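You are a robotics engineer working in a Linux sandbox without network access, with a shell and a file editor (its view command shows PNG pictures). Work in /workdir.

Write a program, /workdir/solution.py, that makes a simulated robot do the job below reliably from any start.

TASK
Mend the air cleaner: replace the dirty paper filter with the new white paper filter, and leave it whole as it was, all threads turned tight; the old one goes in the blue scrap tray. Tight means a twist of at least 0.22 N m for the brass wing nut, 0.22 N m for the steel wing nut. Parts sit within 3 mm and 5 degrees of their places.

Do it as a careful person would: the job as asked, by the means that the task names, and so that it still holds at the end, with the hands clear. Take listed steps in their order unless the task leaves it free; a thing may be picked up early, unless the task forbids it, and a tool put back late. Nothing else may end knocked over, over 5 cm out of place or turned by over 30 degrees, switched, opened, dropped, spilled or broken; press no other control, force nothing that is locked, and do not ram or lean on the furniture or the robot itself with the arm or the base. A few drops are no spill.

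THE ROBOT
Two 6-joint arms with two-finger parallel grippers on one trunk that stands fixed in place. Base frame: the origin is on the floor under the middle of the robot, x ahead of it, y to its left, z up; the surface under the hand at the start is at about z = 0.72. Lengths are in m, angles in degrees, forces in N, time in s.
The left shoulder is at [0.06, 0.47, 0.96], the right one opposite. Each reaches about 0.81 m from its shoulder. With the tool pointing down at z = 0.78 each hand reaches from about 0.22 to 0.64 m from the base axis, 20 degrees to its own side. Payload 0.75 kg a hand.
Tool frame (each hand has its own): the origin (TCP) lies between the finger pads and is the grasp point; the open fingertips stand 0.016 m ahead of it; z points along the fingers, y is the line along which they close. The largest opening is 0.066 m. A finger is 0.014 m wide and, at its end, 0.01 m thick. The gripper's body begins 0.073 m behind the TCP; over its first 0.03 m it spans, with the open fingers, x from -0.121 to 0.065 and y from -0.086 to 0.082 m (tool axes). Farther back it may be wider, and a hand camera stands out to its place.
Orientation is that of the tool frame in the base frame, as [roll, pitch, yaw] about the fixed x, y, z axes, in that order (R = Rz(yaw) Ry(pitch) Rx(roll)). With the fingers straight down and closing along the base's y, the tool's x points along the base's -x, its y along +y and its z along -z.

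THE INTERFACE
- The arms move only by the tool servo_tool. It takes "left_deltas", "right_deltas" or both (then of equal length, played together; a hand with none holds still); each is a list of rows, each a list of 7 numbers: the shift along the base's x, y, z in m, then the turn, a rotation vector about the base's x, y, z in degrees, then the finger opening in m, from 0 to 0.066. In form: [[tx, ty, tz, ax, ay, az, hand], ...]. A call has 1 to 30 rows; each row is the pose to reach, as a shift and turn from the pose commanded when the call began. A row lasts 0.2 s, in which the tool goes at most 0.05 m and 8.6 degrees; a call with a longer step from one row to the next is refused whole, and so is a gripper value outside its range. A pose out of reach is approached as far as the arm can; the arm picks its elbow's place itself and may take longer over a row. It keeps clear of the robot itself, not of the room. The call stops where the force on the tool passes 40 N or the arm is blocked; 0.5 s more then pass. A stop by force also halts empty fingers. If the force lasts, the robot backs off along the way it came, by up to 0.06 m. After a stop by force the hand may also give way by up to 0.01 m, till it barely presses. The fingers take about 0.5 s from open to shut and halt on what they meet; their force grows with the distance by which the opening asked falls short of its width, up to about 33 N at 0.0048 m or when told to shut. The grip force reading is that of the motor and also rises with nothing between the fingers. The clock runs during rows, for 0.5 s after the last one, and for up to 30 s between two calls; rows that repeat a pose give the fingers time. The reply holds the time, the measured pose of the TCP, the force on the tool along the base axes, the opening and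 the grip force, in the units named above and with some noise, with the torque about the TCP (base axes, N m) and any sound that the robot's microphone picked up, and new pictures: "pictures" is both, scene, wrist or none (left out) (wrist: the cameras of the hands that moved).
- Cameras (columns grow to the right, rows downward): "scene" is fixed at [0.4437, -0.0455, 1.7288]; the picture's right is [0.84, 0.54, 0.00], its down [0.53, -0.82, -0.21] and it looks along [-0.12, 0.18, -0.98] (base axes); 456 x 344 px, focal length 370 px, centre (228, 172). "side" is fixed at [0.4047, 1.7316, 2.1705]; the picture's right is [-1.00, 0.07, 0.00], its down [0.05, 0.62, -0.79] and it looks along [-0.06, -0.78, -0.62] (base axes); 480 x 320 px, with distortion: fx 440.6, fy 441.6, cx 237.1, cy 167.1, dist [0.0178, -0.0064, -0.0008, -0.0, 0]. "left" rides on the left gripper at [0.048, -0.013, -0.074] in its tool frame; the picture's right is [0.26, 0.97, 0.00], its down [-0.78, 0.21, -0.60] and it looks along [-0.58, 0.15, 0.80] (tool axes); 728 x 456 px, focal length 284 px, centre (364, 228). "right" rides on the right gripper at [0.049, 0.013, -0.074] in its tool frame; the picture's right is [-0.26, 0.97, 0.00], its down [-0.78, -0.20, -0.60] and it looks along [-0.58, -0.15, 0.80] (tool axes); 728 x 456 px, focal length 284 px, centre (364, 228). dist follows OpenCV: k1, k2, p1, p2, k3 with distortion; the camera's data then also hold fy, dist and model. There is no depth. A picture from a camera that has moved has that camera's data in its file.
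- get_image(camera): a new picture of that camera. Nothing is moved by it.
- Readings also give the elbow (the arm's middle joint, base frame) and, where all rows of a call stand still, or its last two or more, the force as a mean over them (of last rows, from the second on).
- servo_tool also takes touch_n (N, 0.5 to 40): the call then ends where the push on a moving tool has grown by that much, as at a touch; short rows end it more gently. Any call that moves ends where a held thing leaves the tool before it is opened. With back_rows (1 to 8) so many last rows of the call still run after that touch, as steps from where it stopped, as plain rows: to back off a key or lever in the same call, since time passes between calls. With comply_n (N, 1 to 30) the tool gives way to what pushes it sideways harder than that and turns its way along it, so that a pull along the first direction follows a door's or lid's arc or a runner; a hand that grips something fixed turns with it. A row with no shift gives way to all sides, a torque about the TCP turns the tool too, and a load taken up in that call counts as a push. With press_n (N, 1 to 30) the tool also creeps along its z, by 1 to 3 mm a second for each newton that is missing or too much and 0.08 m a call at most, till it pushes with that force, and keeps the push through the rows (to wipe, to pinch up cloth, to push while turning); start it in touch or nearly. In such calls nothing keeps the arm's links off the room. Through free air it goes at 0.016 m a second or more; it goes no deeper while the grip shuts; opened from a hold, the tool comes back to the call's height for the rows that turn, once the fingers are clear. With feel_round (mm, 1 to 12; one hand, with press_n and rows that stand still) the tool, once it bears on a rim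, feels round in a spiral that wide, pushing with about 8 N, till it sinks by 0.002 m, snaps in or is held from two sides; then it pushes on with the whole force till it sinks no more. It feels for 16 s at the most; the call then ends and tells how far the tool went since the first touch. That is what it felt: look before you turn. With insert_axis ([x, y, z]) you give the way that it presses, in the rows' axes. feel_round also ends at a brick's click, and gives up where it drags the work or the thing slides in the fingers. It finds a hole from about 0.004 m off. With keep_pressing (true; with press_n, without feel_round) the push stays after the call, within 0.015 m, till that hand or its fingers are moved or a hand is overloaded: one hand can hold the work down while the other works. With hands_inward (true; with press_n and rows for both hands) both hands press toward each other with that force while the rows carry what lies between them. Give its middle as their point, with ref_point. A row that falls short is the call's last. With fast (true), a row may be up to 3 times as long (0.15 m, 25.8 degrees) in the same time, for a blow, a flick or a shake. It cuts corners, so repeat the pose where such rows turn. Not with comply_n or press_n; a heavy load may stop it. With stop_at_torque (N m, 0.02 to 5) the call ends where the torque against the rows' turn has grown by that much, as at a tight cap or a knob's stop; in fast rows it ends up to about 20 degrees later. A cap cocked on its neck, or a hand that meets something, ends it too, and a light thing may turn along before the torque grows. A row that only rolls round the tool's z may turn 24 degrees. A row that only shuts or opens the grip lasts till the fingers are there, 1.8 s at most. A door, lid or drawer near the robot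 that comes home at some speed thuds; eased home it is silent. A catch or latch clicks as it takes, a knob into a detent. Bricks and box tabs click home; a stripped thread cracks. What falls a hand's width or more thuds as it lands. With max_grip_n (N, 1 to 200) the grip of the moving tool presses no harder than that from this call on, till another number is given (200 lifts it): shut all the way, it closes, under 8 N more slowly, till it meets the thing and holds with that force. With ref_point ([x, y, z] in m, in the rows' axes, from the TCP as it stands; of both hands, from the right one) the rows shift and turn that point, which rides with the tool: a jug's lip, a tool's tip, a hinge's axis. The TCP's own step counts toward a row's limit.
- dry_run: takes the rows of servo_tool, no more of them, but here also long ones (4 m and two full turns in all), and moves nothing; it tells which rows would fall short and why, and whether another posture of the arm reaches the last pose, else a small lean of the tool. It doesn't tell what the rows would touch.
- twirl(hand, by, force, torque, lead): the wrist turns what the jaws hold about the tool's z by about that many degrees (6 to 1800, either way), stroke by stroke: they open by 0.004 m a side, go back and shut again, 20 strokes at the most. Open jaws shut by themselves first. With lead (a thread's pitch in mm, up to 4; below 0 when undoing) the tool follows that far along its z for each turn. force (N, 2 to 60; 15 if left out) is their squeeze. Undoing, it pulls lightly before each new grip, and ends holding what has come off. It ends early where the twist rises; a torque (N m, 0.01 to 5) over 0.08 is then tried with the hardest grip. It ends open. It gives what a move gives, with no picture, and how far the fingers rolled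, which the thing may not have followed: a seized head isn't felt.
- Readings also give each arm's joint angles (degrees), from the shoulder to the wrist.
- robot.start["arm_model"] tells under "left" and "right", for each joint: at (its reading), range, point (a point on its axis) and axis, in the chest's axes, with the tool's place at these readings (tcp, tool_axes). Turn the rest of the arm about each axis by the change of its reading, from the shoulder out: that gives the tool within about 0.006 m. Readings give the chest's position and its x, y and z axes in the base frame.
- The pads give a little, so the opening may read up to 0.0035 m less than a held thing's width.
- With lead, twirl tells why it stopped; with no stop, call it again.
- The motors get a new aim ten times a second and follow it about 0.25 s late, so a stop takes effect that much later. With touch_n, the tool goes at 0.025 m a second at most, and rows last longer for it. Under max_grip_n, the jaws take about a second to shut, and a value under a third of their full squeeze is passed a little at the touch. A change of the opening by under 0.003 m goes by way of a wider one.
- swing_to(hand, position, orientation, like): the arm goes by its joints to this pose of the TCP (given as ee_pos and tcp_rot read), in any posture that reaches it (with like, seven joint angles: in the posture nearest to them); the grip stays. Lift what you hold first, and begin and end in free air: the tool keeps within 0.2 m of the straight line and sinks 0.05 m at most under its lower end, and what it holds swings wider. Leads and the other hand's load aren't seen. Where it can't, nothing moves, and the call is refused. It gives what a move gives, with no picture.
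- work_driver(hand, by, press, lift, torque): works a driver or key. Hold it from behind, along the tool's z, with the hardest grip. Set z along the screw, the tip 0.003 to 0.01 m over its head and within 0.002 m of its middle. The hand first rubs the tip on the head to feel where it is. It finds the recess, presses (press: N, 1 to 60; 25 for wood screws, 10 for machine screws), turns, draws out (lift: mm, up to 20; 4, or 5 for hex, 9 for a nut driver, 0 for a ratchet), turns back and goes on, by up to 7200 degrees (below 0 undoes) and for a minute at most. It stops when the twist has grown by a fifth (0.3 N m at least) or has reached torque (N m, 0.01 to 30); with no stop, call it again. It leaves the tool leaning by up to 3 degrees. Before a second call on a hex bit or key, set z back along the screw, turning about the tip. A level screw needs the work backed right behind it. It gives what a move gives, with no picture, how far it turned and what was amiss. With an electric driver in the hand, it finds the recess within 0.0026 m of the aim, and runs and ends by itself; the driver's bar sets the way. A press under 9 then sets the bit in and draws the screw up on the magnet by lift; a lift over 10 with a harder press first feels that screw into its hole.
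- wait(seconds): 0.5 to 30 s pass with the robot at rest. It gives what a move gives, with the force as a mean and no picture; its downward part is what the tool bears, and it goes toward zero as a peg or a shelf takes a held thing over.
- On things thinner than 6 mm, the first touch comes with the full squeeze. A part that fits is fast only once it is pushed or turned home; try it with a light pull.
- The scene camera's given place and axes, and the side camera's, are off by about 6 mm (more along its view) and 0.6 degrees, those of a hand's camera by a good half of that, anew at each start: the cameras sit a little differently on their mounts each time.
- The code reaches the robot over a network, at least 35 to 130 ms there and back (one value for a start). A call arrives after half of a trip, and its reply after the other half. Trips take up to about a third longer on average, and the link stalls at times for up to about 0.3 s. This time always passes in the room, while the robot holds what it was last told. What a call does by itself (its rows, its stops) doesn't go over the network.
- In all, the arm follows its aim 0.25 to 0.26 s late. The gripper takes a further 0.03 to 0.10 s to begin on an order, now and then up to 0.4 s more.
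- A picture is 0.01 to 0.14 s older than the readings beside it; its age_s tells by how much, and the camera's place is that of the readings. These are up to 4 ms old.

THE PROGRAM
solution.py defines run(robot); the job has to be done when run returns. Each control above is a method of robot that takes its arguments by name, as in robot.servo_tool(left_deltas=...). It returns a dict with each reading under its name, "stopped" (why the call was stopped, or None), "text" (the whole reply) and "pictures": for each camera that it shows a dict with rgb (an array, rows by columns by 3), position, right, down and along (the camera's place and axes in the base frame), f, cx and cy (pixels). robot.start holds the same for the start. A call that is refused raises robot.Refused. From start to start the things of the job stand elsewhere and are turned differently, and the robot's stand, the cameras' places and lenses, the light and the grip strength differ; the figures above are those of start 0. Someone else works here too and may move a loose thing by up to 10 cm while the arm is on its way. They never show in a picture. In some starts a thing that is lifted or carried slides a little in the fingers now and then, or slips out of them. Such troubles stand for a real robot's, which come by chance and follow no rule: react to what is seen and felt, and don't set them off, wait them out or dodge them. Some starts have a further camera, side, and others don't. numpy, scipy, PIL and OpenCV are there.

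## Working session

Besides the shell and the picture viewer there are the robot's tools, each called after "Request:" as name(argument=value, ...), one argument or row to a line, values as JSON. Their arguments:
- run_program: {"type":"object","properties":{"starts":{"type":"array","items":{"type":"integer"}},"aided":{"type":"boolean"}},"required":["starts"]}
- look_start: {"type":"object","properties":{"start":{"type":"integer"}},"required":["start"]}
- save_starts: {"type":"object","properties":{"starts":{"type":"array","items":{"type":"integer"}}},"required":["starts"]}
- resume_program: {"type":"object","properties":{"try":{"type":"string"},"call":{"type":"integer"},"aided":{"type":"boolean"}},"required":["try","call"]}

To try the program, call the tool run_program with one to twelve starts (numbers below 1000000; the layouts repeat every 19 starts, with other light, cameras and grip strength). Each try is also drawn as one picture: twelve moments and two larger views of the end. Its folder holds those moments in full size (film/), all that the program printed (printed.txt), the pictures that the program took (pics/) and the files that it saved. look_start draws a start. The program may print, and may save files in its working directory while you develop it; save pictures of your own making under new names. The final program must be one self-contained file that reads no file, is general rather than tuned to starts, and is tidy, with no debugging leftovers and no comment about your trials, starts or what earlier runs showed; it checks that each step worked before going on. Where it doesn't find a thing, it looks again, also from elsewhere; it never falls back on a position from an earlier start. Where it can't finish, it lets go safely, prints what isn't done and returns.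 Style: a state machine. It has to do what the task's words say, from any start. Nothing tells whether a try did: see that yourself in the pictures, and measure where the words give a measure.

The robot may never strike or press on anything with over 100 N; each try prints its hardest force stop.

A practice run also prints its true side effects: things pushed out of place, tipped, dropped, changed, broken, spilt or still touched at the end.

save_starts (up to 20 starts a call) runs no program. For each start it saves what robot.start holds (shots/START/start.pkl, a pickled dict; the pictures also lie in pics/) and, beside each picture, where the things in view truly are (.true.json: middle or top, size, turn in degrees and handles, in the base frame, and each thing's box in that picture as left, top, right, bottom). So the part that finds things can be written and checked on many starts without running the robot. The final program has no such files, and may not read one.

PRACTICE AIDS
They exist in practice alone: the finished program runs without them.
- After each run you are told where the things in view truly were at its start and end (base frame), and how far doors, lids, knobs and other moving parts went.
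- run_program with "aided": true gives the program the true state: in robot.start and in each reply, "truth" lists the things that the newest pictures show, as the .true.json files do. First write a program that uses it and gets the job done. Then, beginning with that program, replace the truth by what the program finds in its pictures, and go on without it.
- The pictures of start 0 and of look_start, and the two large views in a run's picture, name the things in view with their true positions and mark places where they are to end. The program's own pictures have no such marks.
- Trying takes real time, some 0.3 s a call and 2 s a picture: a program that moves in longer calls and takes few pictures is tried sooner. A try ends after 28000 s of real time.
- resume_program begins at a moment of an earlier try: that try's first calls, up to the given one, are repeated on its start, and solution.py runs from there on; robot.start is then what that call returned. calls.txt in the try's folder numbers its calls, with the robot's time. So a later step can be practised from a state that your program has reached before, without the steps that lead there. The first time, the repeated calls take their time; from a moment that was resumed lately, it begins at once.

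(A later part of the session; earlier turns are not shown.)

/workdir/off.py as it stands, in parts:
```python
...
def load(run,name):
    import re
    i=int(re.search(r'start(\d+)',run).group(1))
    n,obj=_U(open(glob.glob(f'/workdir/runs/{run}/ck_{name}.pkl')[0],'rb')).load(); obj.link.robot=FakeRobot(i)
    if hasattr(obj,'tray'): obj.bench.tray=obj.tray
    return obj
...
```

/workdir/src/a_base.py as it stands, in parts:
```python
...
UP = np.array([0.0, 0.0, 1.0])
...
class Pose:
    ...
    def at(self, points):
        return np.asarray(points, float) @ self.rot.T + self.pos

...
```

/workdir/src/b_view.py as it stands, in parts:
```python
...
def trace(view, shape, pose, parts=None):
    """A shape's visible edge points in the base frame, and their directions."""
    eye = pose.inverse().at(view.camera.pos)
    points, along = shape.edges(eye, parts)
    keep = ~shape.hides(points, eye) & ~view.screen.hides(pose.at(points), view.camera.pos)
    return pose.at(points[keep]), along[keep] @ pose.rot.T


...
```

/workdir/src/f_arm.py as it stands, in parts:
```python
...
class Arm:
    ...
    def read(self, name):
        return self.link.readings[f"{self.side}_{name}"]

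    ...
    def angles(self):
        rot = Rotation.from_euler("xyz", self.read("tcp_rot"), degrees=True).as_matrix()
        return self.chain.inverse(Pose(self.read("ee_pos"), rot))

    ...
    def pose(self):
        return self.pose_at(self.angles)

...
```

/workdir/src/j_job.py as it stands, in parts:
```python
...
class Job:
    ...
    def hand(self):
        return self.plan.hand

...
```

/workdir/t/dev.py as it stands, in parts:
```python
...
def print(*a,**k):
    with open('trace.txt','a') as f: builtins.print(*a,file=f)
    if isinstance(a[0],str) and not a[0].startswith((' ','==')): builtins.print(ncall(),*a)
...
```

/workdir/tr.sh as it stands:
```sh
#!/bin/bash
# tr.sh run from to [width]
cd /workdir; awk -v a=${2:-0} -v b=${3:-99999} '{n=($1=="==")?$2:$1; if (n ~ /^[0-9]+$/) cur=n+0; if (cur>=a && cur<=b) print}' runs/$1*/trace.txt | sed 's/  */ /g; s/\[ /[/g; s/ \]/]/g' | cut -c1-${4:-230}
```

View /workdir/tmp/a.png

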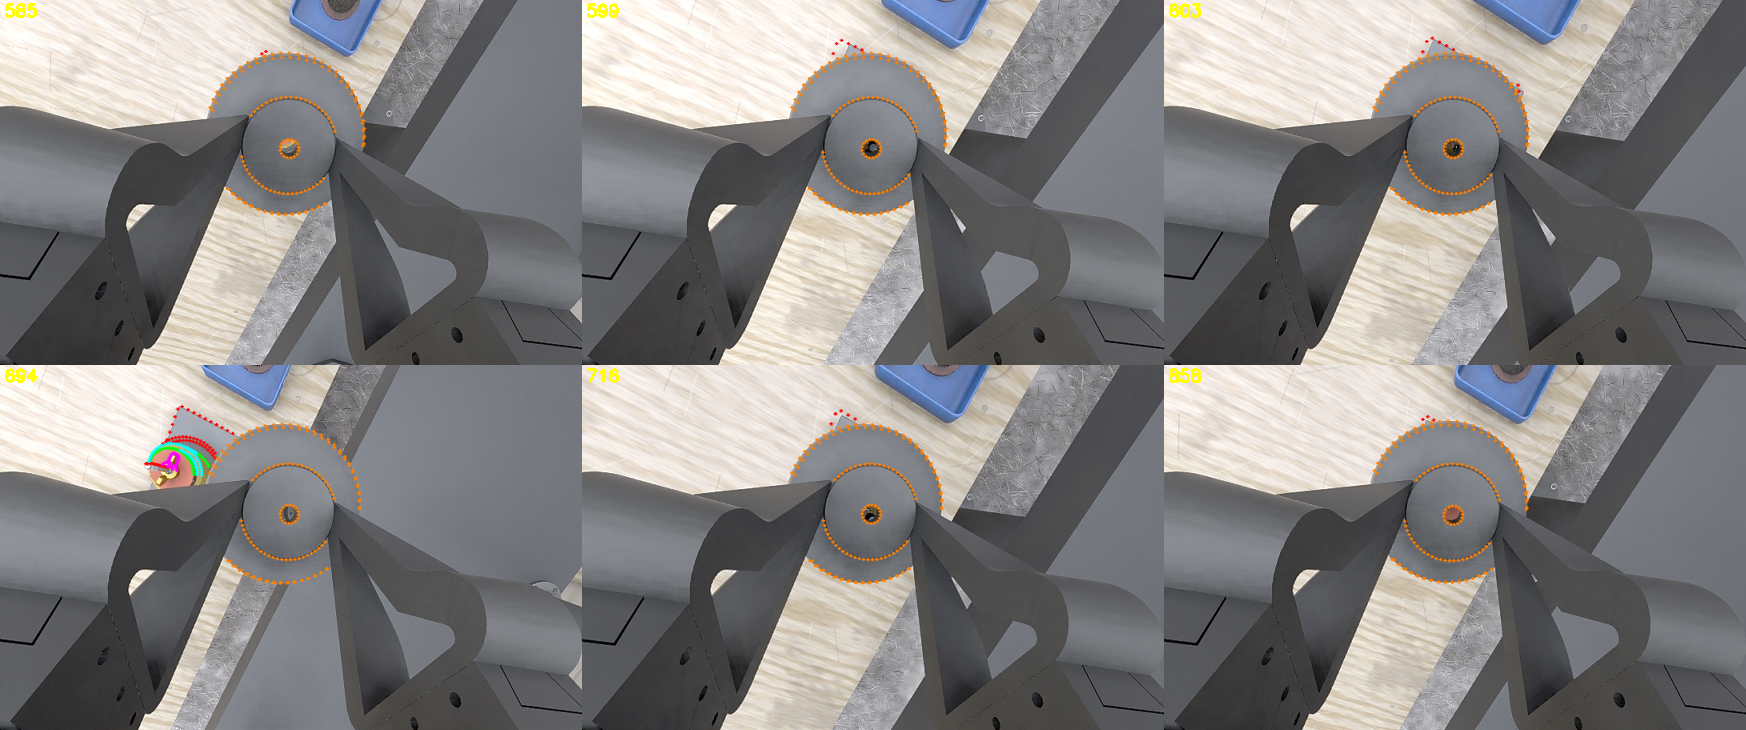

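```bash
cd /workdir; cat > t/aside.py <<'E'
import re,sys,glob,numpy as np
np.set_printoptions(precision=1,suppress=True)
for r in sys.argv[1:]:
    L=open(glob.glob(f'runs/{r}*/trace.txt')[0]).read().split('\n'); plan=''; cur=None; out=[]
    for l in L:
        if l.startswith('   plan'): plan=l.split(); plan=f"{plan[1][0]} {plan[3]} {plan[plan.index('leave')+1]}"
        if l.startswith('=='):
            w=l.split(); cur=None
            if w[2]=='PUT_ON' and w[3] in('new','foam','cover'): cur=[w[3],plan,[]]; out.append(cur)
        m=re.match(r' \d+ inspect (\w+) site \[([^\]]*)\] y(\S+) sag \[([^\]]*)\]',l)
        if m and cur: cur[2].append((m[1],np.array(m[2].split(),float),float(m[3]),np.array(m[4].split(),float)))
    for n,p,S in out:
        ok=[s for s in S[1:] if s[0]=='ok']
        if len(S)<2 or not ok: print(r,n,p,'none'); continue
        print(r,f'{n:5} {p:10}','aside',S[0][1],S[0][2],'d first',ok[0][1]-S[0][1],'d last',ok[-1][1]-S[0][1],'dsag',(ok[-1][3]-S[0][3])[:2],'yaw',ok[-1][2])
E
python3 t/aside.py 040_start79 040_start83 040_start84 040_start92 040_start94 040_start89 040_start90 040_start87 039_start57 039_start58 039_start63 039_start66 039_start71 039_start72 039_start74
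```

```text
040_start79 new   l 20 99    aside [300.9  97.8 721.4] -89.5 d first [ 2.6 -1.1  1.5] d last [4.5 1.  0.7] dsag [-0.4 -0.2] yaw -89.0
040_start79 foam  l 20 98    aside [303.1  98.6 720.5] -89.5 d first [ 1.2 -1.   2.5] d last [3.3 0.8 1.3] dsag [-0.7 -0.3] yaw -88.7
040_start79 cover l 20 98    aside [300.5  96.6 722. ] -89.9 d first [ 1.1 -0.1  0.1] d last [4.7 1.4 1. ] dsag [-0.3 -0.2] yaw -89.2
040_start83 new   l 20 100   aside [355.2  44.8 719.7] -91.6 d first [ 0.   2.8 -0.2] d last [-2.4  2.6 -0.6] dsag [ 0.3 -0.3] yaw -92.4
040_start83 foam  l 20 100   aside [356.3  44.9 718.7] -91.8 d first [-1.4  3.6  0.5] d last [-4.3  2.   0.1] dsag [ 0.2 -0.3] yaw -92.6
040_start83 cover l 20 100   aside [356.8  46.7 717.9] -91.3 d first [-1.5  2.1 -0.7] d last [-2.9  1.3  1.8] dsag [ 0.2 -0.4] yaw -92.2
040_start84 new   l 20 99    aside [297.9 104.2 719.8] -87.1 d first [ 6.4 -5.1  3.6] d last [ 9.6 -3.5  3.4] dsag [ 0.5 -0.2] yaw -85.6
040_start84 foam  l 20 98    aside [303.  107.2 721.2] -86.4 d first [ 2.7 -7.3  2.8] d last [ 5.  -6.4  1.6] dsag [-0.8 -0.5] yaw -85.4
040_start84 cover l 20 99    aside [302.  106.1 719.9] -86.9 d first [ 1.4 -3.3  1. ] d last [ 4.8 -5.7  3.4] dsag [-0.6 -0.4] yaw -85.8
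040_start92 new   l 20 100   aside [352.7  51.7 716.7] -89.1 d first [ 2.9 -2.5  3.9] d last [ 4.6 -0.7  4.5] dsag [ 0.2 -0.1] yaw -88.5
040_start92 new   l 20 100   aside [354.1  52.1 717.8] -88.9 d first [ 1.8 -2.1  2.5] d last [4.5 0.4 3. ] dsag [-0.5  0. ] yaw -88.1
040_start92 foam  l 20 100   aside [355.7  52.8 717.6] -88.9 d first [ 0.9 -2.9  4. ] d last [ 3.9 -0.3  3. ] dsag [-0.4  0. ] yaw -88.2
040_start92 cover l 20 100   aside [354.   50.7 716.4] -89.6 d first [ 0.7 -1.6  0.5] d last [3.9 0.5 4.8] dsag [-0.3 -0.1] yaw -88.6
040_start94 new   l 28 99    aside [408.6 -47.5 715.8] -90.5 d first [-0.7  0.9 -0.8] d last [-2.8  0.4 -1.7] dsag [ 0.5 -0.1] yaw -91.7
040_start94 foam  l 28 99    aside [410.8 -47.6 714.3] -90.9 d first [-1.6  1.5  0.7] d last [-4.4  0.5  0.1] dsag [0.3 0. ] yaw -91.7
040_start94 cover r 20 -155  aside [408.8 -54.4 718.2] -88.8 d first [1.7 0.7 0.5] d last [2.  1.6 0.1] dsag [ 0.  -0.1] yaw -88.3
040_start89 new   l 35 99    aside [431.8 -56.2 721.6] -42.4 d first [-0.5 -2.6  4.8] d last [ 3.6 -4.5  5.6] dsag [ 0.1 -0.1] yaw -41.9
040_start89 foam  l 35 99    aside [430.7 -55.8 720.2] -42.2 d first [ 2.1 -3.9  5.3] d last [ 4.5 -4.7  5.4] dsag [ 0.4 -0.1] yaw -41.6
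040_start89 cover l 46 100   aside [431.2 -58.5 722.8] -42.8 d first [-0.2 -1.3 -0.3] d last [ 6.9 -1.7  2. ] dsag [ 0.5 -0.1] yaw -41.9
040_start90 new   l 35 102   aside [455.2 -56.9 718.2] -91.4 d first [0.2 3.2 2.3] d last [-3.8  2.8  1.8] dsag [-1.1 -0.2] yaw -91.9
040_start90 foam  r 28 -158  aside [454.6 -56.5 717.2] -89.4 d first [-0.7  3.5  0.9] d last [0.4 0.8 0.7] dsag [ 1.1 -0.6] yaw -89.6
040_start90 cover r 46 -158  aside [454.  -64.3 719. ] -89.7 d first [0.2 0.7 0. ] d last [-2.   3.7  2.2] dsag [ 1.  -0.3] yaw -89.9
040_start90 cover r 20 -158  aside [448.9 -51.8 718.1] -88.3 d first [ 1.6 -0.9 -0.1] d last [ 4.6 -1.1  1.2] dsag [-0.2 -0.6] yaw -88.9
040_start87 new   l 20 100   aside [359.8  46.8 713.9] -92.4 d first [-2.2  4.2  0.5] d last [-4.4  4.6  0.9] dsag [0.2 0. ] yaw -93.4
040_start87 foam  l 20 100   aside [359.7  46.9 712.3] -92.6 d first [-2.9  4.6  2.2] d last [-5.   4.3  2.1] dsag [ 0.4 -0.1] yaw -93.6
040_start87 cover l 20 100   aside [361.   47.9 712.3] -92.0 d first [0.8 0.3 0.1] d last [-5.7  2.9  4.1] dsag [ 0.2 -0.5] yaw -93.3
040_start87 cover l 20 100 none
040_start87 cover l 20 100   aside [359.7  46.8 713.1] -92.2 d first [0.9 0.2 0.2] d last [0.9 0.2 0.2] dsag [-0.6  0.3] yaw -87.9
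040_start87 cover l 20 100 none
040_start87 cover l 20 100   aside [360.1  47.3 713.5] -92.1 d first [-2.3  2.6 -1.2] d last [-3.9  3.8  1.7] dsag [ 0.2 -0.3] yaw -93.3
039_start57 new   l 20 104   aside [407.2  45.9 717.3] -92.2 d first [-0.8  3.   0.8] d last [-1.8  3.4  0.4] dsag [ 0.  -0.2] yaw -92.5
039_start57 new   l 20 104   aside [406.2  45.2 717.2] -92.1 d first [-0.3  3.7  1.3] d last [-0.7  4.3  0.5] dsag [ 0.2 -0. ] yaw -92.4
039_start57 new   l 20 105   aside [406.7  45.1 716.7] -92.2 d first [-1.1  3.   0.4] d last [-1.4  4.2  0.9] dsag [ 0.1 -0.1] yaw -92.4
039_start57 new   l 20 105   aside [405.8  45.  717. ] -92.1 d first [-0.3  2.5  0.1] d last [-1.4  4.4  0.2] dsag [0.2 0. ] yaw -92.4
039_start57 foam  l 20 104   aside [407.9  45.  716.5] -92.5 d first [-1.2  4.4  1.1] d last [-1.8  4.8  1. ] dsag [0.1 0. ] yaw -92.7
039_start57 cover l 20 104   aside [406.7  45.2 717. ] -92.3 d first [-0.4  1.3 -0.4] d last [-0.7  2.6  0.9] dsag [ 0.  -0.3] yaw -92.5
039_start58 new l 20 97 none
039_start58 new   l 20 98    aside [261.5 164.6 716.2] -89.1 d first [-3.1 -6.4  3.3] d last [-3.2 -6.2  3. ] dsag [ 0.4 -0.2] yaw -89.2
039_start58 foam  l 20 98    aside [262.2 164.8 715. ] -89.1 d first [-4.5 -6.   3.9] d last [-4.1 -6.2  2.6] dsag [0.3 0.1] yaw -89.2
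039_start58 cover l 20 98    aside [261.1 164.  715.9] -89.3 d first [-1.4 -3.4  0.6] d last [-3.  -4.7  2.5] dsag [0.7 0.3] yaw -89.4
039_start63 new   l 28 99    aside [404.1 -45.2 721.5] -88.1 d first [ 1.1 -2.4  2.6] d last [ 1.6 -3.2  2.8] dsag [ 0.2 -0.4] yaw -88.2
039_start63 foam  r 20 -155  aside [409.9 -53.8 717.9] -90.7 d first [-0.8 -1.4  1.7] d last [-1.1 -1.   1.6] dsag [0.1 0.1] yaw -90.8
039_start63 cover r 20 -154  aside [409.5 -53.4 718. ] -90.6 d first [ 0.  -1.1  0.8] d last [ 0.  -1.   1.2] dsag [ 0.1 -0.1] yaw -90.9
039_start63 cover r 20 -155  aside [409.3 -54.1 718.1] -90.7 d first [ 0.3 -0.1 -0.6] d last [-1.2 -1.   1.3] dsag [0.1 0.2] yaw -90.9
039_start66 new   l 28 112   aside [404.7 145.3 719.2] -91.7 d first [ 0.   2.1 -0.6] d last [-1.5  3.2 -1.4] dsag [0.2 0.1] yaw -92.3
039_start66 foam  l 20 112   aside [406.2 146.4 717.9] -91.9 d first [-2.   3.5  0.5] d last [-2.5  2.6 -0.5] dsag [0.  0.2] yaw -92.4
039_start66 cover l 20 112   aside [406.4 146.9 717.6] -91.7 d first [-1.7  1.5 -0.7] d last [-1.8  1.2 -0.7] dsag [ 0.1 -0.2] yaw -92.3
039_start66 cover l 20 112   aside [406.8 147.5 716.7] -91.7 d first [-1.9  1.  -0.5] d last [-2.   0.9 -0.5] dsag [ 0.1 -0.2] yaw -92.3
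039_start71 new   l 35 102   aside [454.9 -58.6 719. ] -91.5 d first [-0.7  3.9  0. ] d last [-3.2  4.   0.9] dsag [-0.8  0.1] yaw -91.7
039_start71 new   r 20 -158  aside [451.5 -55.  721.6] -88.4 d first [ 1.2  0.8 -2.7] d last [ 2.7  1.  -3.4] dsag [-0.1 -0.4] yaw -88.7
039_start71 foam  r 20 -158  aside [452.7 -54.3 719.3] -88.7 d first [1.1 2.2 0.4] d last [2.1 1.2 0.1] dsag [ 0.5 -0.3] yaw -89.0
039_start71 foam  r 20 -158  aside [451.3 -53.5 720. ] -88.7 d first [ 2.2  1.2 -0.9] d last [ 3.  -1.  -1.5] dsag [ 0.2 -0.5] yaw -89.2
039_start71 cover r 20 -158  aside [449.5 -52.3 718.5] -88.2 d first [ 1.3 -0.8  0.4] d last [ 2.3 -1.8  0.1] dsag [0.2 0. ] yaw -88.7
039_start72 new   l 20 111   aside [458.9  90.  717.2] -94.9 d first [-3.1  7.9  0.4] d last [-4.9  8.6  0.2] dsag [ 0.  -0.1] yaw -95.3
039_start72 foam  l 20 112   aside [459.4  90.7 716.5] -94.6 d first [-3.6  9.1  0.5] d last [-5.4  7.9  0.4] dsag [0.  0.1] yaw -95.1
039_start72 foam  l 20 112   aside [459.6  90.5 715.8] -94.6 d first [-3.8  9.2  1.2] d last [-6.1  8.2  0.3] dsag [0.  0.1] yaw -95.2
039_start72 cover l 20 111   aside [459.4  91.3 717.1] -93.9 d first [-2.9  5.  -1.7] d last [-3.4  4.9 -1.8] dsag [-0.1 -0.6] yaw -94.8
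039_start74 new   l 20 101   aside [404.8   0.2 716.4] -88.9 d first [ 0.8 -2.3  0.8] d last [ 0.2 -2.   1. ] dsag [-0.1 -0.4] yaw -89.2
039_start74 new   r 20 -153  aside [407.6  -2.7 718.7] -91.5 d first [-2.  -1.7  0. ] d last [-1.6 -3.2 -0.3] dsag [ 0.  -0.2] yaw -92.0
039_start74 foam  r 20 -152  aside [408.8  -3.6 719. ] -92.0 d first [-2.8 -2.   0.4] d last [-2.4 -2.7 -0.9] dsag [0.3 0. ] yaw -92.4
039_start74 cover r 20 -152  aside [405.6  -2.2 716.5] -91.5 d first [-0.3 -3.2  1. ] d last [-0.1 -3.3  1.5] dsag [ 0.3 -0.3] yaw -92.2
```

```bash
cd /workdir; ./tr.sh 040_start90 564 625 420 | sed 's/new f\[[^]]*\] brass\[[^]]*\] foam \[[^]]*\]//; s/T steel[^|]*| //; s/| dirty.*//' ; ./tr.sh 040_start89 215 275 300 | sed 's/T steel[^|]*| //'; ./tr.sh 040_start89 525 545 260
```

```text
 564 hold [-72.7 4.6 78.5] ax [41.1 -2.7] w 0.0379 H0.85/1 T cover [744 -266] z23 t1
== 564 PUT_ON cover sim 910 real 1791
 566 inspect ok site [454. -64.3 719.] y-89.7 sag [-2.2 1. 0.]  HELD [84.9 41.5 213.3] tilt [1. -0.4] hold [-72.8 4.5 78.5] H0.94/1 0.95 0.95 0.95 n1.0! b0.0! f0.8!
 brass@[0 0] z126 t0 y-2.0 | cover [497 -143] z212 t3 | foam@[1 -1] z70 t0 
 568 inspect None site [454. -64.3 719.] y-89.7 sag [-2.2 1. 0.]  HELD [0.1 -2.5 202.6] tilt [-0.3 0.3] hold [-72.8 4.5 78.5] H0.96/1 0.0 0.0 0.0 0.0 0.0 0.0 0.0 0.0 0.0
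 brass@[0 0] z126 t0 y-2.0 | cover@[-3 -7] z204 t2 | foam@[1 -1] z70 t0 
 575 slide True off [0.5 0.6 -0.2] F [0.8, 1.4, 3.4] h 154.7
 576 inspect None site [454. -64.3 719.] y-89.7 sag [-2.2 1. 0.]  HELD [-1. 0.2 154.7] tilt [0.2 0.2] hold [-72.8 4.5 78.5] H0.95/1 0.0 0.0 0.0 0.0 0.0 0.0 0.0 0.0 0.0
 brass@[0 0] z126 t0 y-2.0 | cover@[0 -5] z156 t2 | foam@[1 -1] z70 t0 
 581 slide True off [1.6 0.4 -0.] F [0.1, 1.9, 3.2] h 124.9
 582 inspect None site [454. -64.3 719.] y-89.7 sag [-2.2 1. 0.]  HELD [-0.8 1.2 125.] tilt [0.2 0.2] hold [-72.8 4.4 78.5] H0.95/1 0.0 0.0 0.0 0.0 0.0 0.0 0.0 0.0 0.0
 brass@[0 0] z126 t0 y-2.0 | cover@[1 -4] z126 t2 | foam@[1 -1] z70 t0 
 586 slide True off [0.5 1.2 0.6] F [1.0, 1.3, 4.2] h 104.5
 587 inspect None site [454. -64.3 719.] y-89.7 sag [-2.2 1. 0.]  HELD [-1.3 0.2 104.5] tilt [0. 0.1] hold [-72.8 4.4 78.5] H0.96/1 0.0 0.0 0.0 0.0 0.0 0.0 0.0 0.0 0.0
 brass@[0 0] z126 t0 y-2.0 | cover@[-1 -3] z106 t2 | foam@[1 -1] z70 t0 
 589 inspect None site [454. -64.3 719.] y-89.7 sag [-2.2 1. 0.]  HELD [-0.4 -0.3 99.8] tilt [0. 0.1] hold [-72.8 4.4 78.5] H0.94/1 0.0 0.0 0.0 0.0 0.0 0.0 0.0 0.0 0.0
 brass@[0 0] z126 t0 y-2.0 | cover@[-1 -4] z101 t2 | foam@[1 -1] z70 t0 
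 591 trim 2 rounds left [3.4 0.1 0.4]
 592 dip F [-4.0, -5.0, 2.5] h 90.8 at [-1.8 -1.1 175.8]
 594 slide True off [-0.1 3.7 7.1] F [3.4, 3.8, 4.4] h 85.2
 595 inspect ok site [454.2 -63.6 719.] y-90.4 sag [-2.3 1. 0.]  HELD [-4.5 0.7 85.2] tilt [0.8 -0.5] hold [-72.8 4.4 78.5] H0.9/1 0.0 0.0 0.0 0.0 1.0 1.0 1.0 n0.0! b0.0! f0.0!
 brass@[0 0] z126 t0 y-2.0 | cover@[-1 1] z85 t3 | foam@[1 -1] z70 t0 
 597 inspect ok site [453.6 -60.9 722.2] y-89.5 sag [-1.5 0.4 0.]  HELD [-3.7 0.8 75.9] tilt [1.7 -0.2] hold [-72.8 4.4 78.5] H0.92/1 0.0 1.0 1.0 1.0 n0.0! b0.0! f0.0!
 brass@[0 0] z126 t0 y-2.0 | cover@[-1 2] z79 t3 | foam@[1 -1] z70 t0 
 607 trim 10 rounds left [4.3 0.3 0.9]
 608 dip F [5.8, 11.9, 5.3] h 70.2 at [-1.3 0.5 70.2]
 610 inspect ok site [452. -60.6 721.2] y-89.9 sag [-1.2 0.7 0.]  HELD [-0.5 -1.2 74.] tilt [0.2 0.7] hold [-72.9 4.3 78.5] H0.91/1 1.0 1.0 1.0 n0.0! b0.0! f0.0!
 brass@[0 0] z126 t0 y-2.0 | cover@[-2 0] z78 t1 | foam@[1 -1] z70 t0 
 616 trim 6 rounds left [11.7 0.4 0.3]
 617 dip F [-3.8, -5.4, 4.1] h 64.8 at [0. -0.1 64.8]
 618 slide True off [1.3 0.5 5.2] F [12.2, 14.2, -6.1] h 64.3
 620 grip (0.066,) w 0.0655 f 0.1
== 621 CHECK cover sim 970 real 1925
 624 inspect ok site [448.6 -51.9 722.2] y-88.7 sag [-2.7 2.2 0.] cover[-1.9 1.5 65.3] 0.73 0.72 0.78 0.76 0.76 c0.85
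 brass@[0 0] z126 t0 y-2.0 | cover@[0 1] z67 t3 | foam@[1 -1] z70 t0 
 624 crooked cover False [-1.9 1.5 65.3] ax [0.01 -0.01 1.] 0.94 c0.8! 0.79 0.86 0.66 0.57 0.69 0.56 0.7 0.56
 624 bears cover True [1. -1.2 4.3] c0.8
CHECK: the cover is not on its seat
== 624 RECOVER cover sim 977 real 1945
 216 inspect ok site [435.2 -61.1 726.4] y-41.6 sag [5.2 -0.1 0.] dirty[-0.8 0.4 65.6] brass[0. 0.1 126.1] HELD [0.2 -0.8 78.2] tilt [1. 0.1] hold [-18.8 0.5 35.8] H0.95/1 0.76 0.75 0.78 0.89 0.89 d0.94 b0.79
 brass@[0 0] z126 t0 y-45.0 | cover [557 15] z0 t0 | foam@[0 -1] z78 t1 | dirty@[0 1] z66 t0 | white [363 135] z0 t0 | base [0.428, -0.067] y-45.0
 226 trim 10 rounds left [3.5 0.8 0.5]
 227 dip F [9.1, -9.6, -6.1] h 81.1 at [-1.9 -0.2 125.1]
 229 inspect ok site [435.7 -61.4 726.7] y-41.5 sag [5.2 -0.1 0.] dirty[-0.9 0.5 65.6] brass[0. 0.1 125.8] HELD [-1. -0.3 74.1] tilt [0.2 1.3] hold [-18.4 0.9 36.5] H0.92/1 0.87 0.87 0.87 d1.0 b0.75
 brass@[0 0] z126 t0 y-45.0 | cover [557 15] z0 t0 | foam@[0 1] z73 t2 | dirty@[0 1] z66 t0 | white [363 135] z0 t0 | base [0.428, -0.067] y-45.0
 239 trim 10 rounds left [10.8 0. 0.3]
 240 dip F [2.8, -2.3, -5.3] h 81.6 at [-1.6 0.8 125.6]
 242 inspect ok site [435.3 -61.3 726.3] y-41.6 sag [5.2 -0.2 0.] dirty[-1.2 0.7 67.1] brass[0.1 0.1 126.] HELD [-0.9 0. 79.3] tilt [-0.7 0.2] hold [-18.1 0.8 36.5] H0.91/1 0.86 0.86 0.86 d1.0 b0.87
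 brass@[0 0] z126 t0 y-45.0 | cover [557 15] z0 t0 | foam@[0 1] z79 t1 | dirty@[0 1] z66 t0 | white [363 135] z0 t0 | base [0.428, -0.067] y-45.0
 244 trim 2 rounds left [2.2 0. 0.]
 245 dip F [7.1, -6.6, -5.2] h 80.5 at [-1.9 0.8 124.5]
 247 inspect ok site [434.9 -61.1 726.3] y-41.6 sag [5.1 -0.2 0.] dirty[-0.5 0. 67.] brass[0. 0.1 125.9] HELD [-0.9 -0.7 78.3] tilt [0.5 -0.7] hold [-18.4 0.8 36.3] H0.95/1 0.83 0.86 0.86 d0.9 b0.84
 brass@[0 0] z126 t0 y-45.0 | cover [557 15] z0 t0 | foam@[-1 0] z78 t1 | dirty@[0 1] z66 t0 | white [363 135] z0 t0 | base [0.428, -0.067] y-45.0
 257 trim 10 rounds left [5.6 0.4 0.9]
 258 dip F [4.8, -6.2, -6.5] h 80.3 at [0.3 -0.7 124.3]
LIFT_OFF: the foam sleeve does not come off
== 258 RECOVER foam sleeve sim 425 real 922
 262 slide False off [2.2 -1.2 6.2] F [5.0, -3.2, 10.9] h 69.3
 264 grip (0.066,) w 0.0663 f 0.2
== 265 SURVEY foam sleeve sim 433 real 934
 270 inspect ok site [427.1 -71.6 719.8] y-43.8 sag [-2. -1.7 0.] dirty[-0.6 -0.1 66.2] brass[0. -0.6 127.2] foam [0.8 0.5 68.8] 0.92 0.97 0.97 d0.91 b0.77 f0.95
 brass@[0 0] z126 t0 y-45.0 | cover [557 15] z0 t0 | foam@[1 -1] z70 t0 | dirty@[0 1] z66 t0 | white [363 135] z0 t0 | base [0.428, -0.067] y-45.0
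 270 bears foam sleeve True [1. 0. 0.2] 0.92 f0.95
== 270 CHOOSE foam sleeve sim 441 real 949
 plan left lean 35 take 99 None leave 88 [0.49 0.145 0.72]
== 270 GRASP foam sleeve sim 441 real 951
 274 inspect ok site [432.6 -60.4 726.9] y-42.6 sag [5.4 -0.2 0.] dirty[-0.9 0.3 64.8] brass[-0. -0. 124.9] foam [1.1 0. 69.4] 0.98 1.0 1.0 d0.97 b0.98 f1.0
 brass@[0 0] z126 t0 y-45.0 | cover [557 15] z0 t0 | foam@[1 -1] z70 t0 | dirty@[0 1] z66 t0 | white [363 135] z0 t0 | base [0.428, -0.067] y-45.0
 527 inspect ok site [430.3 -60.2 721.4] y-42.8 sag [4.4 0.1 0.] new f[-0.7 -0.2 66.] 0.91 0.91 0.91 n0.9
 T steel [294 -24] z0 t0 y144.0 | brass [275 66] z0 t0 y-2.0 | cover [557 15] z0 t0 | foam [480 140] z0 t0 | dirty [569 -210] z4 t0 | white@[-1 0] z66 t0 | base [0.429, -0.066] y-45.0
 527 bears new filter True [-1. -0.2 -0.4] 0.96 n0.96
== 527 CHOOSE new filter sim 869 real 1738
 plan right lean 0 take 178 [0.2816 0.0577 0.7221] leave 48 None
== 527 PICK_UP brass wing nut sim 869 real 1738
 532 bench (array([278.2, 58.3, 718.2]), -1) 0.93 T brass [275 66] z0 t0 y-2.0 | base [0.429, -0.066] y-45.0
 534 bench (array([279.5, 57.8, 719.3]), -1) 0.88 T brass [275 66] z0 t0 y-2.0 | base [0.429, -0.066] y-45.0
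 536 bench (array([279.8, 57.5, 719.4]), -1) 0.85 T brass [275 66] z0 t0 y-2.0 | base [0.429, -0.066] y-45.0
 537 trim 1 rounds left [0.7 0.2 0.9]
 539 slide TROUBLE off [0.3 1.9 8.2] F [2.2, 4.8, 8.9]
PICK_UP: the right arm stopped: out of reach
== 539 RECOVER brass wing nut sim 890 real 1765
 541 grip (0.046,) w 0.0463 f 0.1
== 542 SURVEY brass wing nut sim 894 real 1769
```

```bash
cd /workdir; python3 - <<'E'
import pickle
L=pickle.load(open('runs/040_start89/log.pkl','rb'))
for n in (537,538,539):
    name,k,o=L[n-1]; print(n,name,[l for l in o['text'].split('\n') if not l.startswith(('left_','chest','left joints'))][:14])
E
./tr.sh 040_start89 542 580 200 | grep -v '^ T'; for r in runs/040_*; do echo -n "$r "; awk '/^== /{on=($3=="LIFT_OFF" && $4=="foam"); if(on) printf "| "} on&&/ dip /{printf "%s ", $8} END{print ""}' $r/trace.txt; done; for r in runs/040_*; do echo -n "$r "; awk '/^== /{on=($3=="PUT_ON"); if(on) printf "| %s ",$4} on&&/ dip /{printf "%s ", $8} END{print ""}' $r/trace.txt; done
```

```text
537 servo_tool ['time_s: 888.0', 'right_ee_pos: [0.2798, 0.0581, 0.7503]', 'right_tcp_rot: [178.1, 1.3, -1.5]', 'right_contact_force: [0.5, 2.5, 3.7]', 'right_moment: [-0.26, 0.17, -0.04]', 'right_width: 0.0463', 'right_gripper_force: 0.1', 'right_joint angles: [67.2, 63.2, 0.0, 44.8, 0.5, 74.3, -111.5]', 'right_elbow: [0.1737, -0.1974, 1.0418]', "right joints allow a turn about the tool's z of: [280.0, -60.0]"]
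538 servo_tool ['time_s: 889.0', 'right_ee_pos: [0.2801, 0.0586, 0.7471]', 'right_tcp_rot: [178.4, 1.4, -1.4]', 'right_contact_force: [-0.1, 2.2, 7.9]', 'right_moment: [-0.21, 0.61, 0.04]', 'right_width: 0.0463', 'right_gripper_force: 0.0', 'right_joint angles: [67.2, 63.4, 0.0, 45.0, 0.7, 73.6, -111.7]', 'right_elbow: [0.1704, -0.1994, 1.0376]', "right joints allow a turn about the tool's z of: [280.0, -60.0]"]
539 servo_tool ['time_s: 890.0', 'right_ee_pos: [0.28, 0.0594, 0.7471]', 'right_tcp_rot: [178.6, 1.4, -1.1]', 'right_contact_force: [2.2, 4.8, 8.9]', 'right_moment: [-0.09, 0.84, 0.15]', 'right_width: 0.0463', 'right_gripper_force: 0.0', 'right_joint angles: [67.1, 63.4, 0.0, 45.0, 0.8, 73.4, -112.0]', 'right_elbow: [0.175, -0.1971, 1.0411]', "right hand out of reach, approached as far as the arm can: row 1 (row 1: the arm would meet the robot's body; short by 0.003 m and 0.0 degrees)", "right joints allow a turn about the tool's z of: [280.0, -60.0]"]
== 542 SURVEY brass wing nut sim 894 real 1769
 547 inspect ok site [428. -70.3 719.8] y-43.8 sag [-1.9 -2. 0.] new f[-1. -0. 65.2] 0.96 0.97 0.97 n0.94
 552 inspect ok site [431.7 -61.5 722.3] y-43.4 sag [4.4 -0.5 0.] new f[-0.9 -0.1 65.5] 0.95 0.98 0.98 n0.92
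 557 loose right at [517.5 -57.5 720.] None 
 561 loose left at [278.4 73.5 720.] (array([275.6, 68.1, 721.2]), array([0., -0., 1.])) 0.94
 561 search brass wing nut (array([275.6, 68.1, 721.2]), array([0., -0., 1.]), 2) T brass [275 66] z0 t0 y-2.0 | base [0.429, -0.066] y-45.0
== 561 CHOOSE brass wing nut sim 933 real 1828
 plan right lean 0 take 2 [0.2756 0.0681 0.7242] leave 48 None
== 561 PICK_UP brass wing nut sim 933 real 1828
 566 bench (array([282.3, 57.4, 717.2]), -1) 0.91 T brass [275 66] z0 t0 y-2.0 | base [0.429, -0.066] y-45.0
 568 bench (array([281.6, 57.2, 719.]), -1) 0.87 T brass [275 66] z0 t0 y-2.0 | base [0.429, -0.066] y-45.0
 570 bench (array([281.6, 57.5, 719.4]), -1) 0.87 T brass [275 66] z0 t0 y-2.0 | base [0.429, -0.066] y-45.0
 570 trim 0 rounds left [0. 0.2 0.2]
 572 slide True off [0.8 1.2 -0.] F [-4.1, -7.8, 3.4]
 574 trim 2 rounds left [0.7 0.5 0.6]
 575 grip (0, 200.0) w 0.0156 f 33.2
 578 hold [-0. 0. 18.8] ax [0.1 -0.4] w 0.0156 H0.89/1 T brass [274 63] z26 t1 y-2.0 | base [0.429, -0.066] y-45.0
== 578 PUT_ON brass wing nut sim 955 real 1861
 580 inspect ok site [432. -71.7 720.5] y-43.8 sag [-1.8 -2.1 0.] new f[-0.7 0.2 64.6] HELD [-7.2 6.7 207.6] tilt [0.2 0.1] hold [-0.3 -0. 19.2] H0.89/1 0.97 0.97 0.97 n0.99
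runs/040_start79 | 87.5 
runs/040_start83 | 86.4 
runs/040_start84 | 89.4 
runs/040_start87 | 87.2 
runs/040_start89 | 80.9 79.2 79.9 80.0 77.2 81.1 81.6 80.5 80.3 | 87.2 
runs/040_start90 | 86.6 
runs/040_start92 | 88.2 
runs/040_start94 | 87.5 
runs/040_start79 | new 113.0 72.5 | brass 173.2 | foam 117.7 69.6 | cover 88.6 65.5 | steel 174.1 
runs/040_start83 | new 116.6 74.8 | brass 172.9 | foam 125.9 126.2 125.2 126.8 119.3 69.5 | cover 88.9 65.3 | steel 173.9 
runs/040_start84 | new 116.2 74.1 | brass 173.5 | foam 119.9 69.8 | cover 93.2 93.5 89.3 69.7 66.0 | steel 173.1 
runs/040_start87 | new 114.7 74.1 | brass 174.7 | foam 126.0 118.8 69.6 | cover 95.7 85.1 67.9 | cover 96.0 95.4 95.3 96.3 95.9 92.5 | cover | cover | cover 87.7 65.8 | steel 174.3 
runs/040_start89 | new 115.0 74.9 | brass 173.0 | foam 117.5 71.7 | cover 88.8 69.0 | steel 175.5 
runs/040_start90 | new 112.8 71.3 | brass 170.7 | foam 118.9 70.0 | cover 90.8 70.2 64.8 | cover 92.2 69.4 67.1 | steel 173.7 
runs/040_start92 | new 114.0 | new 115.7 76.3 | brass 172.3 | foam 117.4 69.6 | cover 87.4 65.3 | steel 174.6 
runs/040_start94 | new 114.9 76.3 | brass 170.0 | foam 115.5 69.6 | cover 91.6 66.8 | steel 177.6 
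```

```bash
cd /workdir; ./tr.sh 040_start89 196 216 250 | sed 's/T steel[^|]*| //; s/| white.*//; s/| cover[^|]*//'; ./tr.sh 040_start89 281 300 250 | sed 's/T steel[^|]*| //; s/| white.*//; s/| cover[^|]*//';  ./tr.sh 040_start92 360 380 250 | sed 's/T steel[^|]*| //; s/| cover[^|]*//; s/| foam[^|]*//'
```

```text
 200 trim 10 rounds left [6.3 0.2 0.3]
 201 dip F [1.4, -2.2, -6.4] h 80.0 at [1.3 0.7 124.]
 203 inspect ok site [435.6 -61.2 726.2] y-41.5 sag [5.1 -0.2 0.] dirty[-0.4 0.1 65.5] brass[-0. 0.1 125.7] HELD [-2.4 0.3 69.7] tilt [0. -0.] hold [-19.2 -0. 36.4] H0.94/1 0.87 0.89 0.89 d0.93 b0.74
 brass@[0 0] z126 t0 y-45.0 | foam@[-1 2] z70 t1 | dirty@[0 1] z66 t0 
 213 trim 10 rounds left [11.7 1.1 0.1]
 214 dip F [6.5, -9.2, -8.2] h 77.2 at [-3.5 1.1 121.1]
 216 inspect ok site [435.2 -61.1 726.4] y-41.6 sag [5.2 -0.1 0.] dirty[-0.8 0.4 65.6] brass[0. 0.1 126.1] HELD [0.2 -0.8 78.2] tilt [1. 0.1] hold [-18.8 0.5 35.8] H0.95/1 0.76 0.75 0.78 0.89 0.89 d0.94 b0.79
 brass@[0 0] z126 t0 y-45.0 | foam@[0 -1] z78 t1 | dirty@[0 1] z66 t0 
 282 slide True off [-0.1 0.4 0.1] F [1.8, -1.9, 3.5]
 282 trim 0 rounds left [0.4 0.4 0.3]
 283 grip (0, 14) w 0.0569 f 12.4
== 284 LIFT_OFF foam sleeve sim 474 real 1005
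 285 inspect ok site [435.4 -61.3 726.4] y-41.5 sag [5.2 -0.1 0.] dirty[-0.8 0.4 65.6] brass[-0. 0.1 125.9] HELD [0.8 -1. 69.7] tilt [0.6 0.3] hold [-20.2 -0. 36.6] H0.94/1 0.85 0.83 0.83 d0.91 b0.72
 brass@[0 0] z126 t0 y-45.0 | foam@[0 -1] z70 t0 | dirty@[0 1] z66 t0 
 287 inspect ok site [435.7 -60.8 726.3] y-41.5 sag [5.3 -0.1 0.] dirty[-0.7 0.4 65.5] brass[0.1 0.1 126.1] HELD [-0.8 0. 72.5] tilt [0.3 0.6] hold [-20. 0.3 36.7] H0.93/1 0.87 0.86 0.86 d0.98 b0.76
 brass@[0 0] z126 t0 y-45.0 | foam@[0 1] z73 t0 | dirty@[0 1] z66 t0 
 290 trim 3 rounds left [7.3 0. 0.3]
 291 dip F [8.9, -10.3, -5.9] h 87.2 at [0.4 0.2 131.2]
 363 slide True off [2.3 -2.1 1.] F [2.6, -3.0, 4.1] h 133.0
 364 inspect ok site [357.3 51. 721.2] y-88.5 sag [2. 0.3 0.] HELD [2.6 1.3 132.8] tilt [-0.1 -0.] hold [-17.4 -0.2 56.9] H0.94/1 1.0 1.0 1.0
 brass [507 111] z0 t0 y89.0 | dirty [348 -149] z4 t0 | white@[1 -3] z134 t0 | base [0.356, 0.049] y-90.0
 366 inspect ok site [357.3 51. 721.2] y-88.5 sag [2. 0.4 0.] HELD [2.4 1. 129.9] tilt [-0.1 0.] hold [-17.4 -0.2 56.9] H0.94/1 1.0 1.0 1.0
 brass [507 111] z0 t0 y89.0 | dirty [348 -149] z4 t0 | white@[1 -2] z131 t0 | base [0.356, 0.049] y-90.0
 373 trim 7 rounds left [1.2 0.1 0.2]
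 374 dip F [-1.8, 0.3, 3.3] h 114.0 at [-1.9 -0.8 170.9]
 376 slide False off [-0.4 -0.8 19.2] F [-0.6, 3.6, 8.3] h 107.2
PUT_ON: the new filter meets something on the cleaner
== 376 RECOVER new filter sim 612 real 1153
```

```bash
cd /workdir; ./tr.sh 040_start89 160 200 250 | sed 's/T steel[^|]*| //; s/| white.*//; s/| cover[^|]*//; s/site.*HELD/HELD/; s/ H0.*//'; cat off.py | head -30; ls runs/040_start89/ck_* | sed 's/.*ck_//; s/.pkl//' | sort -n | tr '\n' ' '
```

```text
 160 inspect ok HELD [0.4 -0.3 73.3] tilt [0.5 0.7] hold [-19.3 -0.2 36.4]
 brass@[0 0] z126 t0 y-45.0 | foam@[1 0] z74 t0 | dirty@[0 0] z66 t0 
 167 trim 7 rounds left [5.1 0.1 0.1]
 168 dip F [3.9, -4.7, -6.6] h 80.9 at [-0.5 0.6 124.9]
 170 inspect ok HELD [-0.8 1.1 74.3] tilt [-0.2 -0.2] hold [-19.2 -0.1 36.3]
 brass@[0 0] z126 t0 y-45.0 | foam@[0 2] z74 t1 | dirty@[0 0] z66 t0 
 176 trim 6 rounds left [8.4 0.2 0.2]
 177 dip F [3.8, -3.0, -6.1] h 79.2 at [-1.9 0.5 123.2]
 179 inspect ok HELD [-0.3 -1. 75.5] tilt [-0.3 -0.2] hold [-19.2 -0.1 36.5]
 brass@[0 0] z126 t0 y-45.0 | foam@[-1 0] z76 t1 | dirty@[0 1] z66 t0 
 187 trim 8 rounds left [6.6 0.1 0.3]
 188 dip F [3.4, -4.2, -5.3] h 79.9 at [-1.6 0.4 123.9]
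 190 inspect ok HELD [0.4 -0.4 75.6] tilt [0.5 0.4] hold [-19.2 0.2 36.5]
 brass@[0 0] z126 t0 y-45.0 | foam@[1 -1] z76 t0 | dirty@[0 1] z66 t0 
 200 trim 10 rounds left [6.3 0.2 0.3]
# offline environment: src + harness
import glob,sys
exec(''.join(open(f).read() for f in sorted(glob.glob('/workdir/src/*.py'))))
exec(open('/workdir/devh.py').read())
class FakeRobot:
    Refused=RuntimeError
    def __init__(s,i): s.start=pickle.load(open(f'/workdir/shots/{i%19}/start.pkl','rb'))
def load(run,name):
    import re
    i=int(re.search(r'start(\d+)',run).group(1))
    n,obj=_U(open(glob.glob(f'/workdir/runs/{run}/ck_{name}.pkl')[0],'rb')).load(); obj.link.robot=FakeRobot(i)
    if hasattr(obj,'tray'): obj.bench.tray=obj.tray
    return obj
def bench_pic(job,sc=2,marks=()):
    b=job.bench; im=np.zeros((*b.bare.shape,3),np.uint8)
    im[b.heights>0.03]=(200,100,0); im[b.heights>0.05]=(90,90,90); im[b.heights>0.2]=(0,0,200); im[b.bare]=(120,200,230); im[b.bare&(b.heights>0)]=(80,150,170)
    im=cv2.resize(im,None,fx=sc,fy=sc,interpolation=cv2.INTER_NEAREST)
    def px(p): return (int((p[1]-b.YS[0])/b.CELL*sc+sc/2),int((p[0]-b.XS[0])/b.CELL*sc+sc/2))
    cv2.circle(im,px(job.cleaner.pose.pos),int(0.045/b.CELL*sc),(255,255,255),1)
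    cv2.polylines(im,[np.array([px(p) for p in b.tray.at(np.c_[oblong(.064,.054),np.zeros(4)])])],True,(0,255,0),1)
    for p,P in b.standing.items(): cv2.circle(im,px(P.pos),int(p.radius/b.CELL*sc),(0,128,255),1)
    for p,r,c in marks: cv2.circle(im,px(p),max(1,int(r/b.CELL*sc)),c,-1 if r<0.004 else 1)
    return im[::-1,::-1].copy()
0_SURVEY 14_CHOOSE 14_GRASP 34_UNSCREW 69_LIFT_OFF 74_SET_DOWN 91_CHOOSE 91_GRASP 105_LIFT_OFF 126_SET_DOWN 140_CHOOSE 140_GRASP 157_LIFT_OFF 258_RECOVER 265_SURVEY 270_CHOOSE 270_GRASP 284_LIFT_OFF 307_SET_DOWN 320_CHOOSE 320_GRASP 339_UNSCREW 370_LIFT_OFF 381_SET_DOWN 397_CHOOSE 397_GRASP 415_LIFT_OFF 436_SET_DOWN 456_CHOOSE 456_PICK_UP 481_PUT_ON 524_CHECK 527_CHOOSE 527_PICK_UP 539_RECOVER 542_SURVEY 561_CHOOSE 561_PICK_UP 578_PUT_ON 597_TIGHTEN 640_CHECK 641_CHOOSE 641_PICK_UP 666_PUT_ON 702_CHECK 705_CHOOSE 705_PICK_UP 729_PUT_ON 771_CHECK 774_CHOOSE 774_PICK_UP 792_PUT_ON 802_TIGHTEN 863_CHECK 864_CHOOSE 
```

```bash
cd /workdir; python3 - <<'E'
exec(open('off.py').read())
for ck in ('157_LIFT_OFF','258_RECOVER','284_LIFT_OFF'):
    j=load('040_start89',ck); print(ck); print(j.hand.lag.round(2))
L=pickle.load(open('runs/040_start89/log.pkl','rb'))
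h=j.hand
for n in list(range(158,190))+list(range(285,293)):
    name,k,o=L[n-1]
    if name!='servo_tool': continue
    h.link.readings.update(o); r=np.array(k['left_deltas'][-1])
    print(n,len(k['left_deltas']),'d',(r[:3]*1000).round(1),r[3:6].round(1),'ang',h.angles.round(2),'pad',(h.pose.at(UP*0.008)*1000).round(1),'F',o['left_contact_force'])
E
```

```text
157_LIFT_OFF
[[-0.09 -2.47 -0.7  -0.32 -0.48 -0.09]
 [ 0.19 -0.68  0.49  0.08  0.23  0.48]]
258_RECOVER
[[-0.09 -2.59 -0.34 -0.35 -0.37 -0.03]
 [ 0.16 -0.77  0.51  0.13  0.07  0.31]]
284_LIFT_OFF
[[-0.07 -2.86 -0.47 -0.3  -0.46  0.01]
 [ 0.12 -0.47  0.13 -0.03  0.19  0.18]]
159 3 d [ 3.5 -2.  19.5] [-1.2 -0.7  0.1] ang [ -47.78   60.83   50.76  -34.03   42.59 -130.9 ] pad [435.7 -60.5 833.9] F [0.3, -1.5, -4.6]
161 2 d [-1.8  2.  -1.8] [ 0.8  0.1 -0.6] ang [ -47.77   60.73   50.84  -33.97   42.67 -130.39] pad [435.5 -60.1 834.3] F [10.0, -11.4, -5.7]
162 2 d [-0.3  0.  -0.1] [ 0.   0.1 -0. ] ang [ -47.75   60.75   50.76  -33.9    43.15 -130.49] pad [434.5 -59.5 833.9] F [3.5, -4.6, -4.5]
163 2 d [-0.3  0.1 -0.1] [ 0.1  0.1 -0.1] ang [ -47.75   60.74   50.68  -33.85   43.22 -130.55] pad [434.6 -59.6 834.3] F [3.6, -4.1, -5.4]
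164 2 d [-0.3  0.1 -0.1] [ 0.   0.1 -0.1] ang [ -47.75   60.67   50.75  -33.72   43.43 -130.67] pad [433.9 -59.  834.3] F [-1.8, 0.3, -4.6]
165 2 d [ 2.7 -1.1  1.1] [-0.4 -0.6  0.5] ang [ -47.72   60.66   50.7   -33.53   43.09 -130.62] pad [435.7 -59.1 834.9] F [2.3, -2.6, -3.2]
166 2 d [-3.4  0.  -0.3] [ 0.   1.1 -0.3] ang [ -47.71   60.65   50.71  -34.18   43.38 -130.54] pad [434.  -59.8 835.4] F [5.0, -6.2, -3.6]
167 2 d [ 0.6  0.8 -0.6] [ 0.3 -0.4 -0.2] ang [ -47.72   60.63   50.69  -33.89   43.4  -130.54] pad [434.3 -59.4 835.4] F [6.3, -6.7, -2.7]
168 4 d [ 1.2 -1.3 13.8] [-0.9 -0.8  0. ] ang [ -47.7    60.07   50.62  -33.56   43.68 -130.82] pad [435.1 -59.4 841.4] F [3.9, -4.7, -6.6]
169 4 d [ -4.2   3.3 -39.2] [ 2.4  0.8 -0.2] ang [ -47.92   60.25   51.64  -33.47   41.94 -130.04] pad [435.1 -59.1 834.6] F [0.4, 1.2, 3.9]
171 2 d [-0.8 -1.1  0.8] [-0.4  0.5  0.3] ang [ -47.93   60.34   51.52  -34.06   42.12 -129.76] pad [434.  -60.2 834.9] F [-1.8, 1.0, 2.6]
172 2 d [ 0.6  0.9 -0.7] [ 0.3 -0.4 -0.2] ang [ -47.94   60.3    51.67  -34.03   41.94 -129.76] pad [434.  -60.  834.5] F [-1.7, 2.4, 2.0]
173 2 d [ 0.   0.1 -0.1] [ 0. -0. -0.] ang [ -47.91   60.48   51.52  -33.71   41.85 -129.72] pad [435.3 -59.6 833.2] F [1.3, -1.5, 2.7]
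174 2 d [-1.5  0.6 -0.6] [ 0.2  0.3 -0.2] ang [ -47.91   60.52   51.58  -33.32   42.35 -129.96] pad [433.8 -58.1 831.3] F [-7.8, 6.6, -0.4]
175 2 d [ 1.5 -1.6  1.4] [-0.6 -0.1  0.5] ang [ -47.91   60.56   51.5   -33.91   42.04 -129.88] pad [434.3 -59.7 832.5] F [-1.1, 0.6, 3.3]
176 2 d [-1.4  1.6 -1.3] [ 0.6  0.1 -0.5] ang [ -47.89   60.52   51.69  -33.97   41.99 -129.22] pad [434.1 -59.1 831.8] F [2.6, -2.9, 2.2]
177 4 d [ 3.8 -4.2 38.4] [-2.5 -2.3 -0. ] ang [ -48.04   59.67   51.67  -32.71   42.4  -130.68] pad [434.2 -58.8 839.4] F [3.8, -3.0, -6.1]
178 4 d [ -1.    1.1 -32.8] [2.2 2.  0. ] ang [ -48.03   60.52   50.79  -33.24   42.75 -130.05] pad [434.1 -61.  835.9] F [-11.3, 11.1, 1.5]
180 2 d [ 0.4  1.9 -1.4] [ 0.7 -0.5 -0.5] ang [ -48.02   60.5    50.84  -32.01   42.84 -130.68] pad [435.3 -58.5 834.2] F [-8.2, 8.5, 1.2]
181 2 d [-0.6 -0.9  0.6] [-0.3  0.4  0.2] ang [ -48.03   60.52   50.81  -32.     42.85 -130.7 ] pad [435.3 -58.6 834.2] F [-5.4, 7.0, 1.3]
182 2 d [-0.2 -0.1  0.1] [-0.   0.1  0. ] ang [ -48.04   60.56   50.54  -32.19   43.43 -130.74] pad [433.9 -59.1 835. ] F [-10.9, 12.8, 1.0]
183 2 d [ 0.9 -0.4  0.4] [-0.1 -0.2  0.2] ang [ -47.99   60.73   50.23  -32.9    43.13 -130.17] pad [435.2 -61.3 836.4] F [3.5, -2.8, 3.0]
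184 2 d [-1.7  2.4 -1.9] [ 0.9  0.1 -0.7] ang [ -48.02   60.7    50.36  -32.3    43.32 -130.32] pad [434.7 -59.7 834.9] F [0.0, 1.0, 1.9]
185 2 d [0.3 0.  0. ] [ 0.  -0.1  0. ] ang [ -48.01   60.68   50.47  -32.35   43.25 -130.25] pad [434.6 -59.5 834.6] F [-0.8, 0.9, 0.9]
186 2 d [ 0.1 -0.1  0.1] [-0. -0.  0.] ang [ -48.02   60.71   50.39  -32.21   43.35 -130.37] pad [434.6 -59.4 834.4] F [-1.3, 1.5, 1.2]
187 2 d [-0.3  0.1 -0.1] [ 0.   0.1 -0. ] ang [ -48.02   60.71   50.46  -32.25   43.29 -130.32] pad [434.5 -59.3 834.1] F [-1.6, 0.1, 1.4]
188 4 d [ 3.5 -3.8 36.3] [-2.4 -2.2  0. ] ang [ -48.01   60.16   50.19  -31.69   44.1  -130.71] pad [434.4 -59.  840.4] F [3.4, -4.2, -5.3]
189 4 d [ -0.4   1.1 -33.1] [ 1.   2.7 -0.2] ang [ -47.69   61.16   49.5   -33.77   44.16 -129.16] pad [435.4 -61.3 836.2] F [-11.2, 12.3, 1.6]
286 3 d [ 0.2  1.4 18. ] [-1.1 -1.4  0.2] ang [ -47.56   60.5    51.73  -35.56   41.95 -127.35] pad [435.4 -59.6 833.8] F [12.9, -13.4, -5.6]
288 2 d [-3.   2.2 -2.1] [ 0.9  0.4 -0.8] ang [ -47.59   60.3    52.08  -35.4    42.3  -127.24] pad [433.3 -58.2 833.2] F [8.4, -9.4, -6.6]
289 2 d [ 3.3 -1.2  1.3] [-0.5 -0.8  0.6] ang [ -47.6    60.21   52.2   -34.96   41.87 -127.57] pad [434.8 -57.8 833.3] F [7.9, -7.8, -4.4]
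290 2 d [-0.5 -0.7  0.6] [-0.3  0.3  0.2] ang [ -47.58   60.23   52.11  -35.47   41.91 -127.17] pad [434.6 -58.7 834.2] F [7.0, -6.4, -4.0]
291 4 d [ 1.4 -1.5 17.4] [-1.1 -1.   0. ] ang [ -47.56   58.96   52.13  -35.61   41.99 -127.27] pad [436.1 -60.6 848.5] F [8.9, -10.3, -5.9]
292 2 d [-1.3  0.1  8. ] [ 1.5  0.5 -0.5] ang [ -47.58   58.68   50.67  -33.26   44.42 -129.48] pad [435.8 -59.  855.4] F [0.6, 0.2, -7.2]
```

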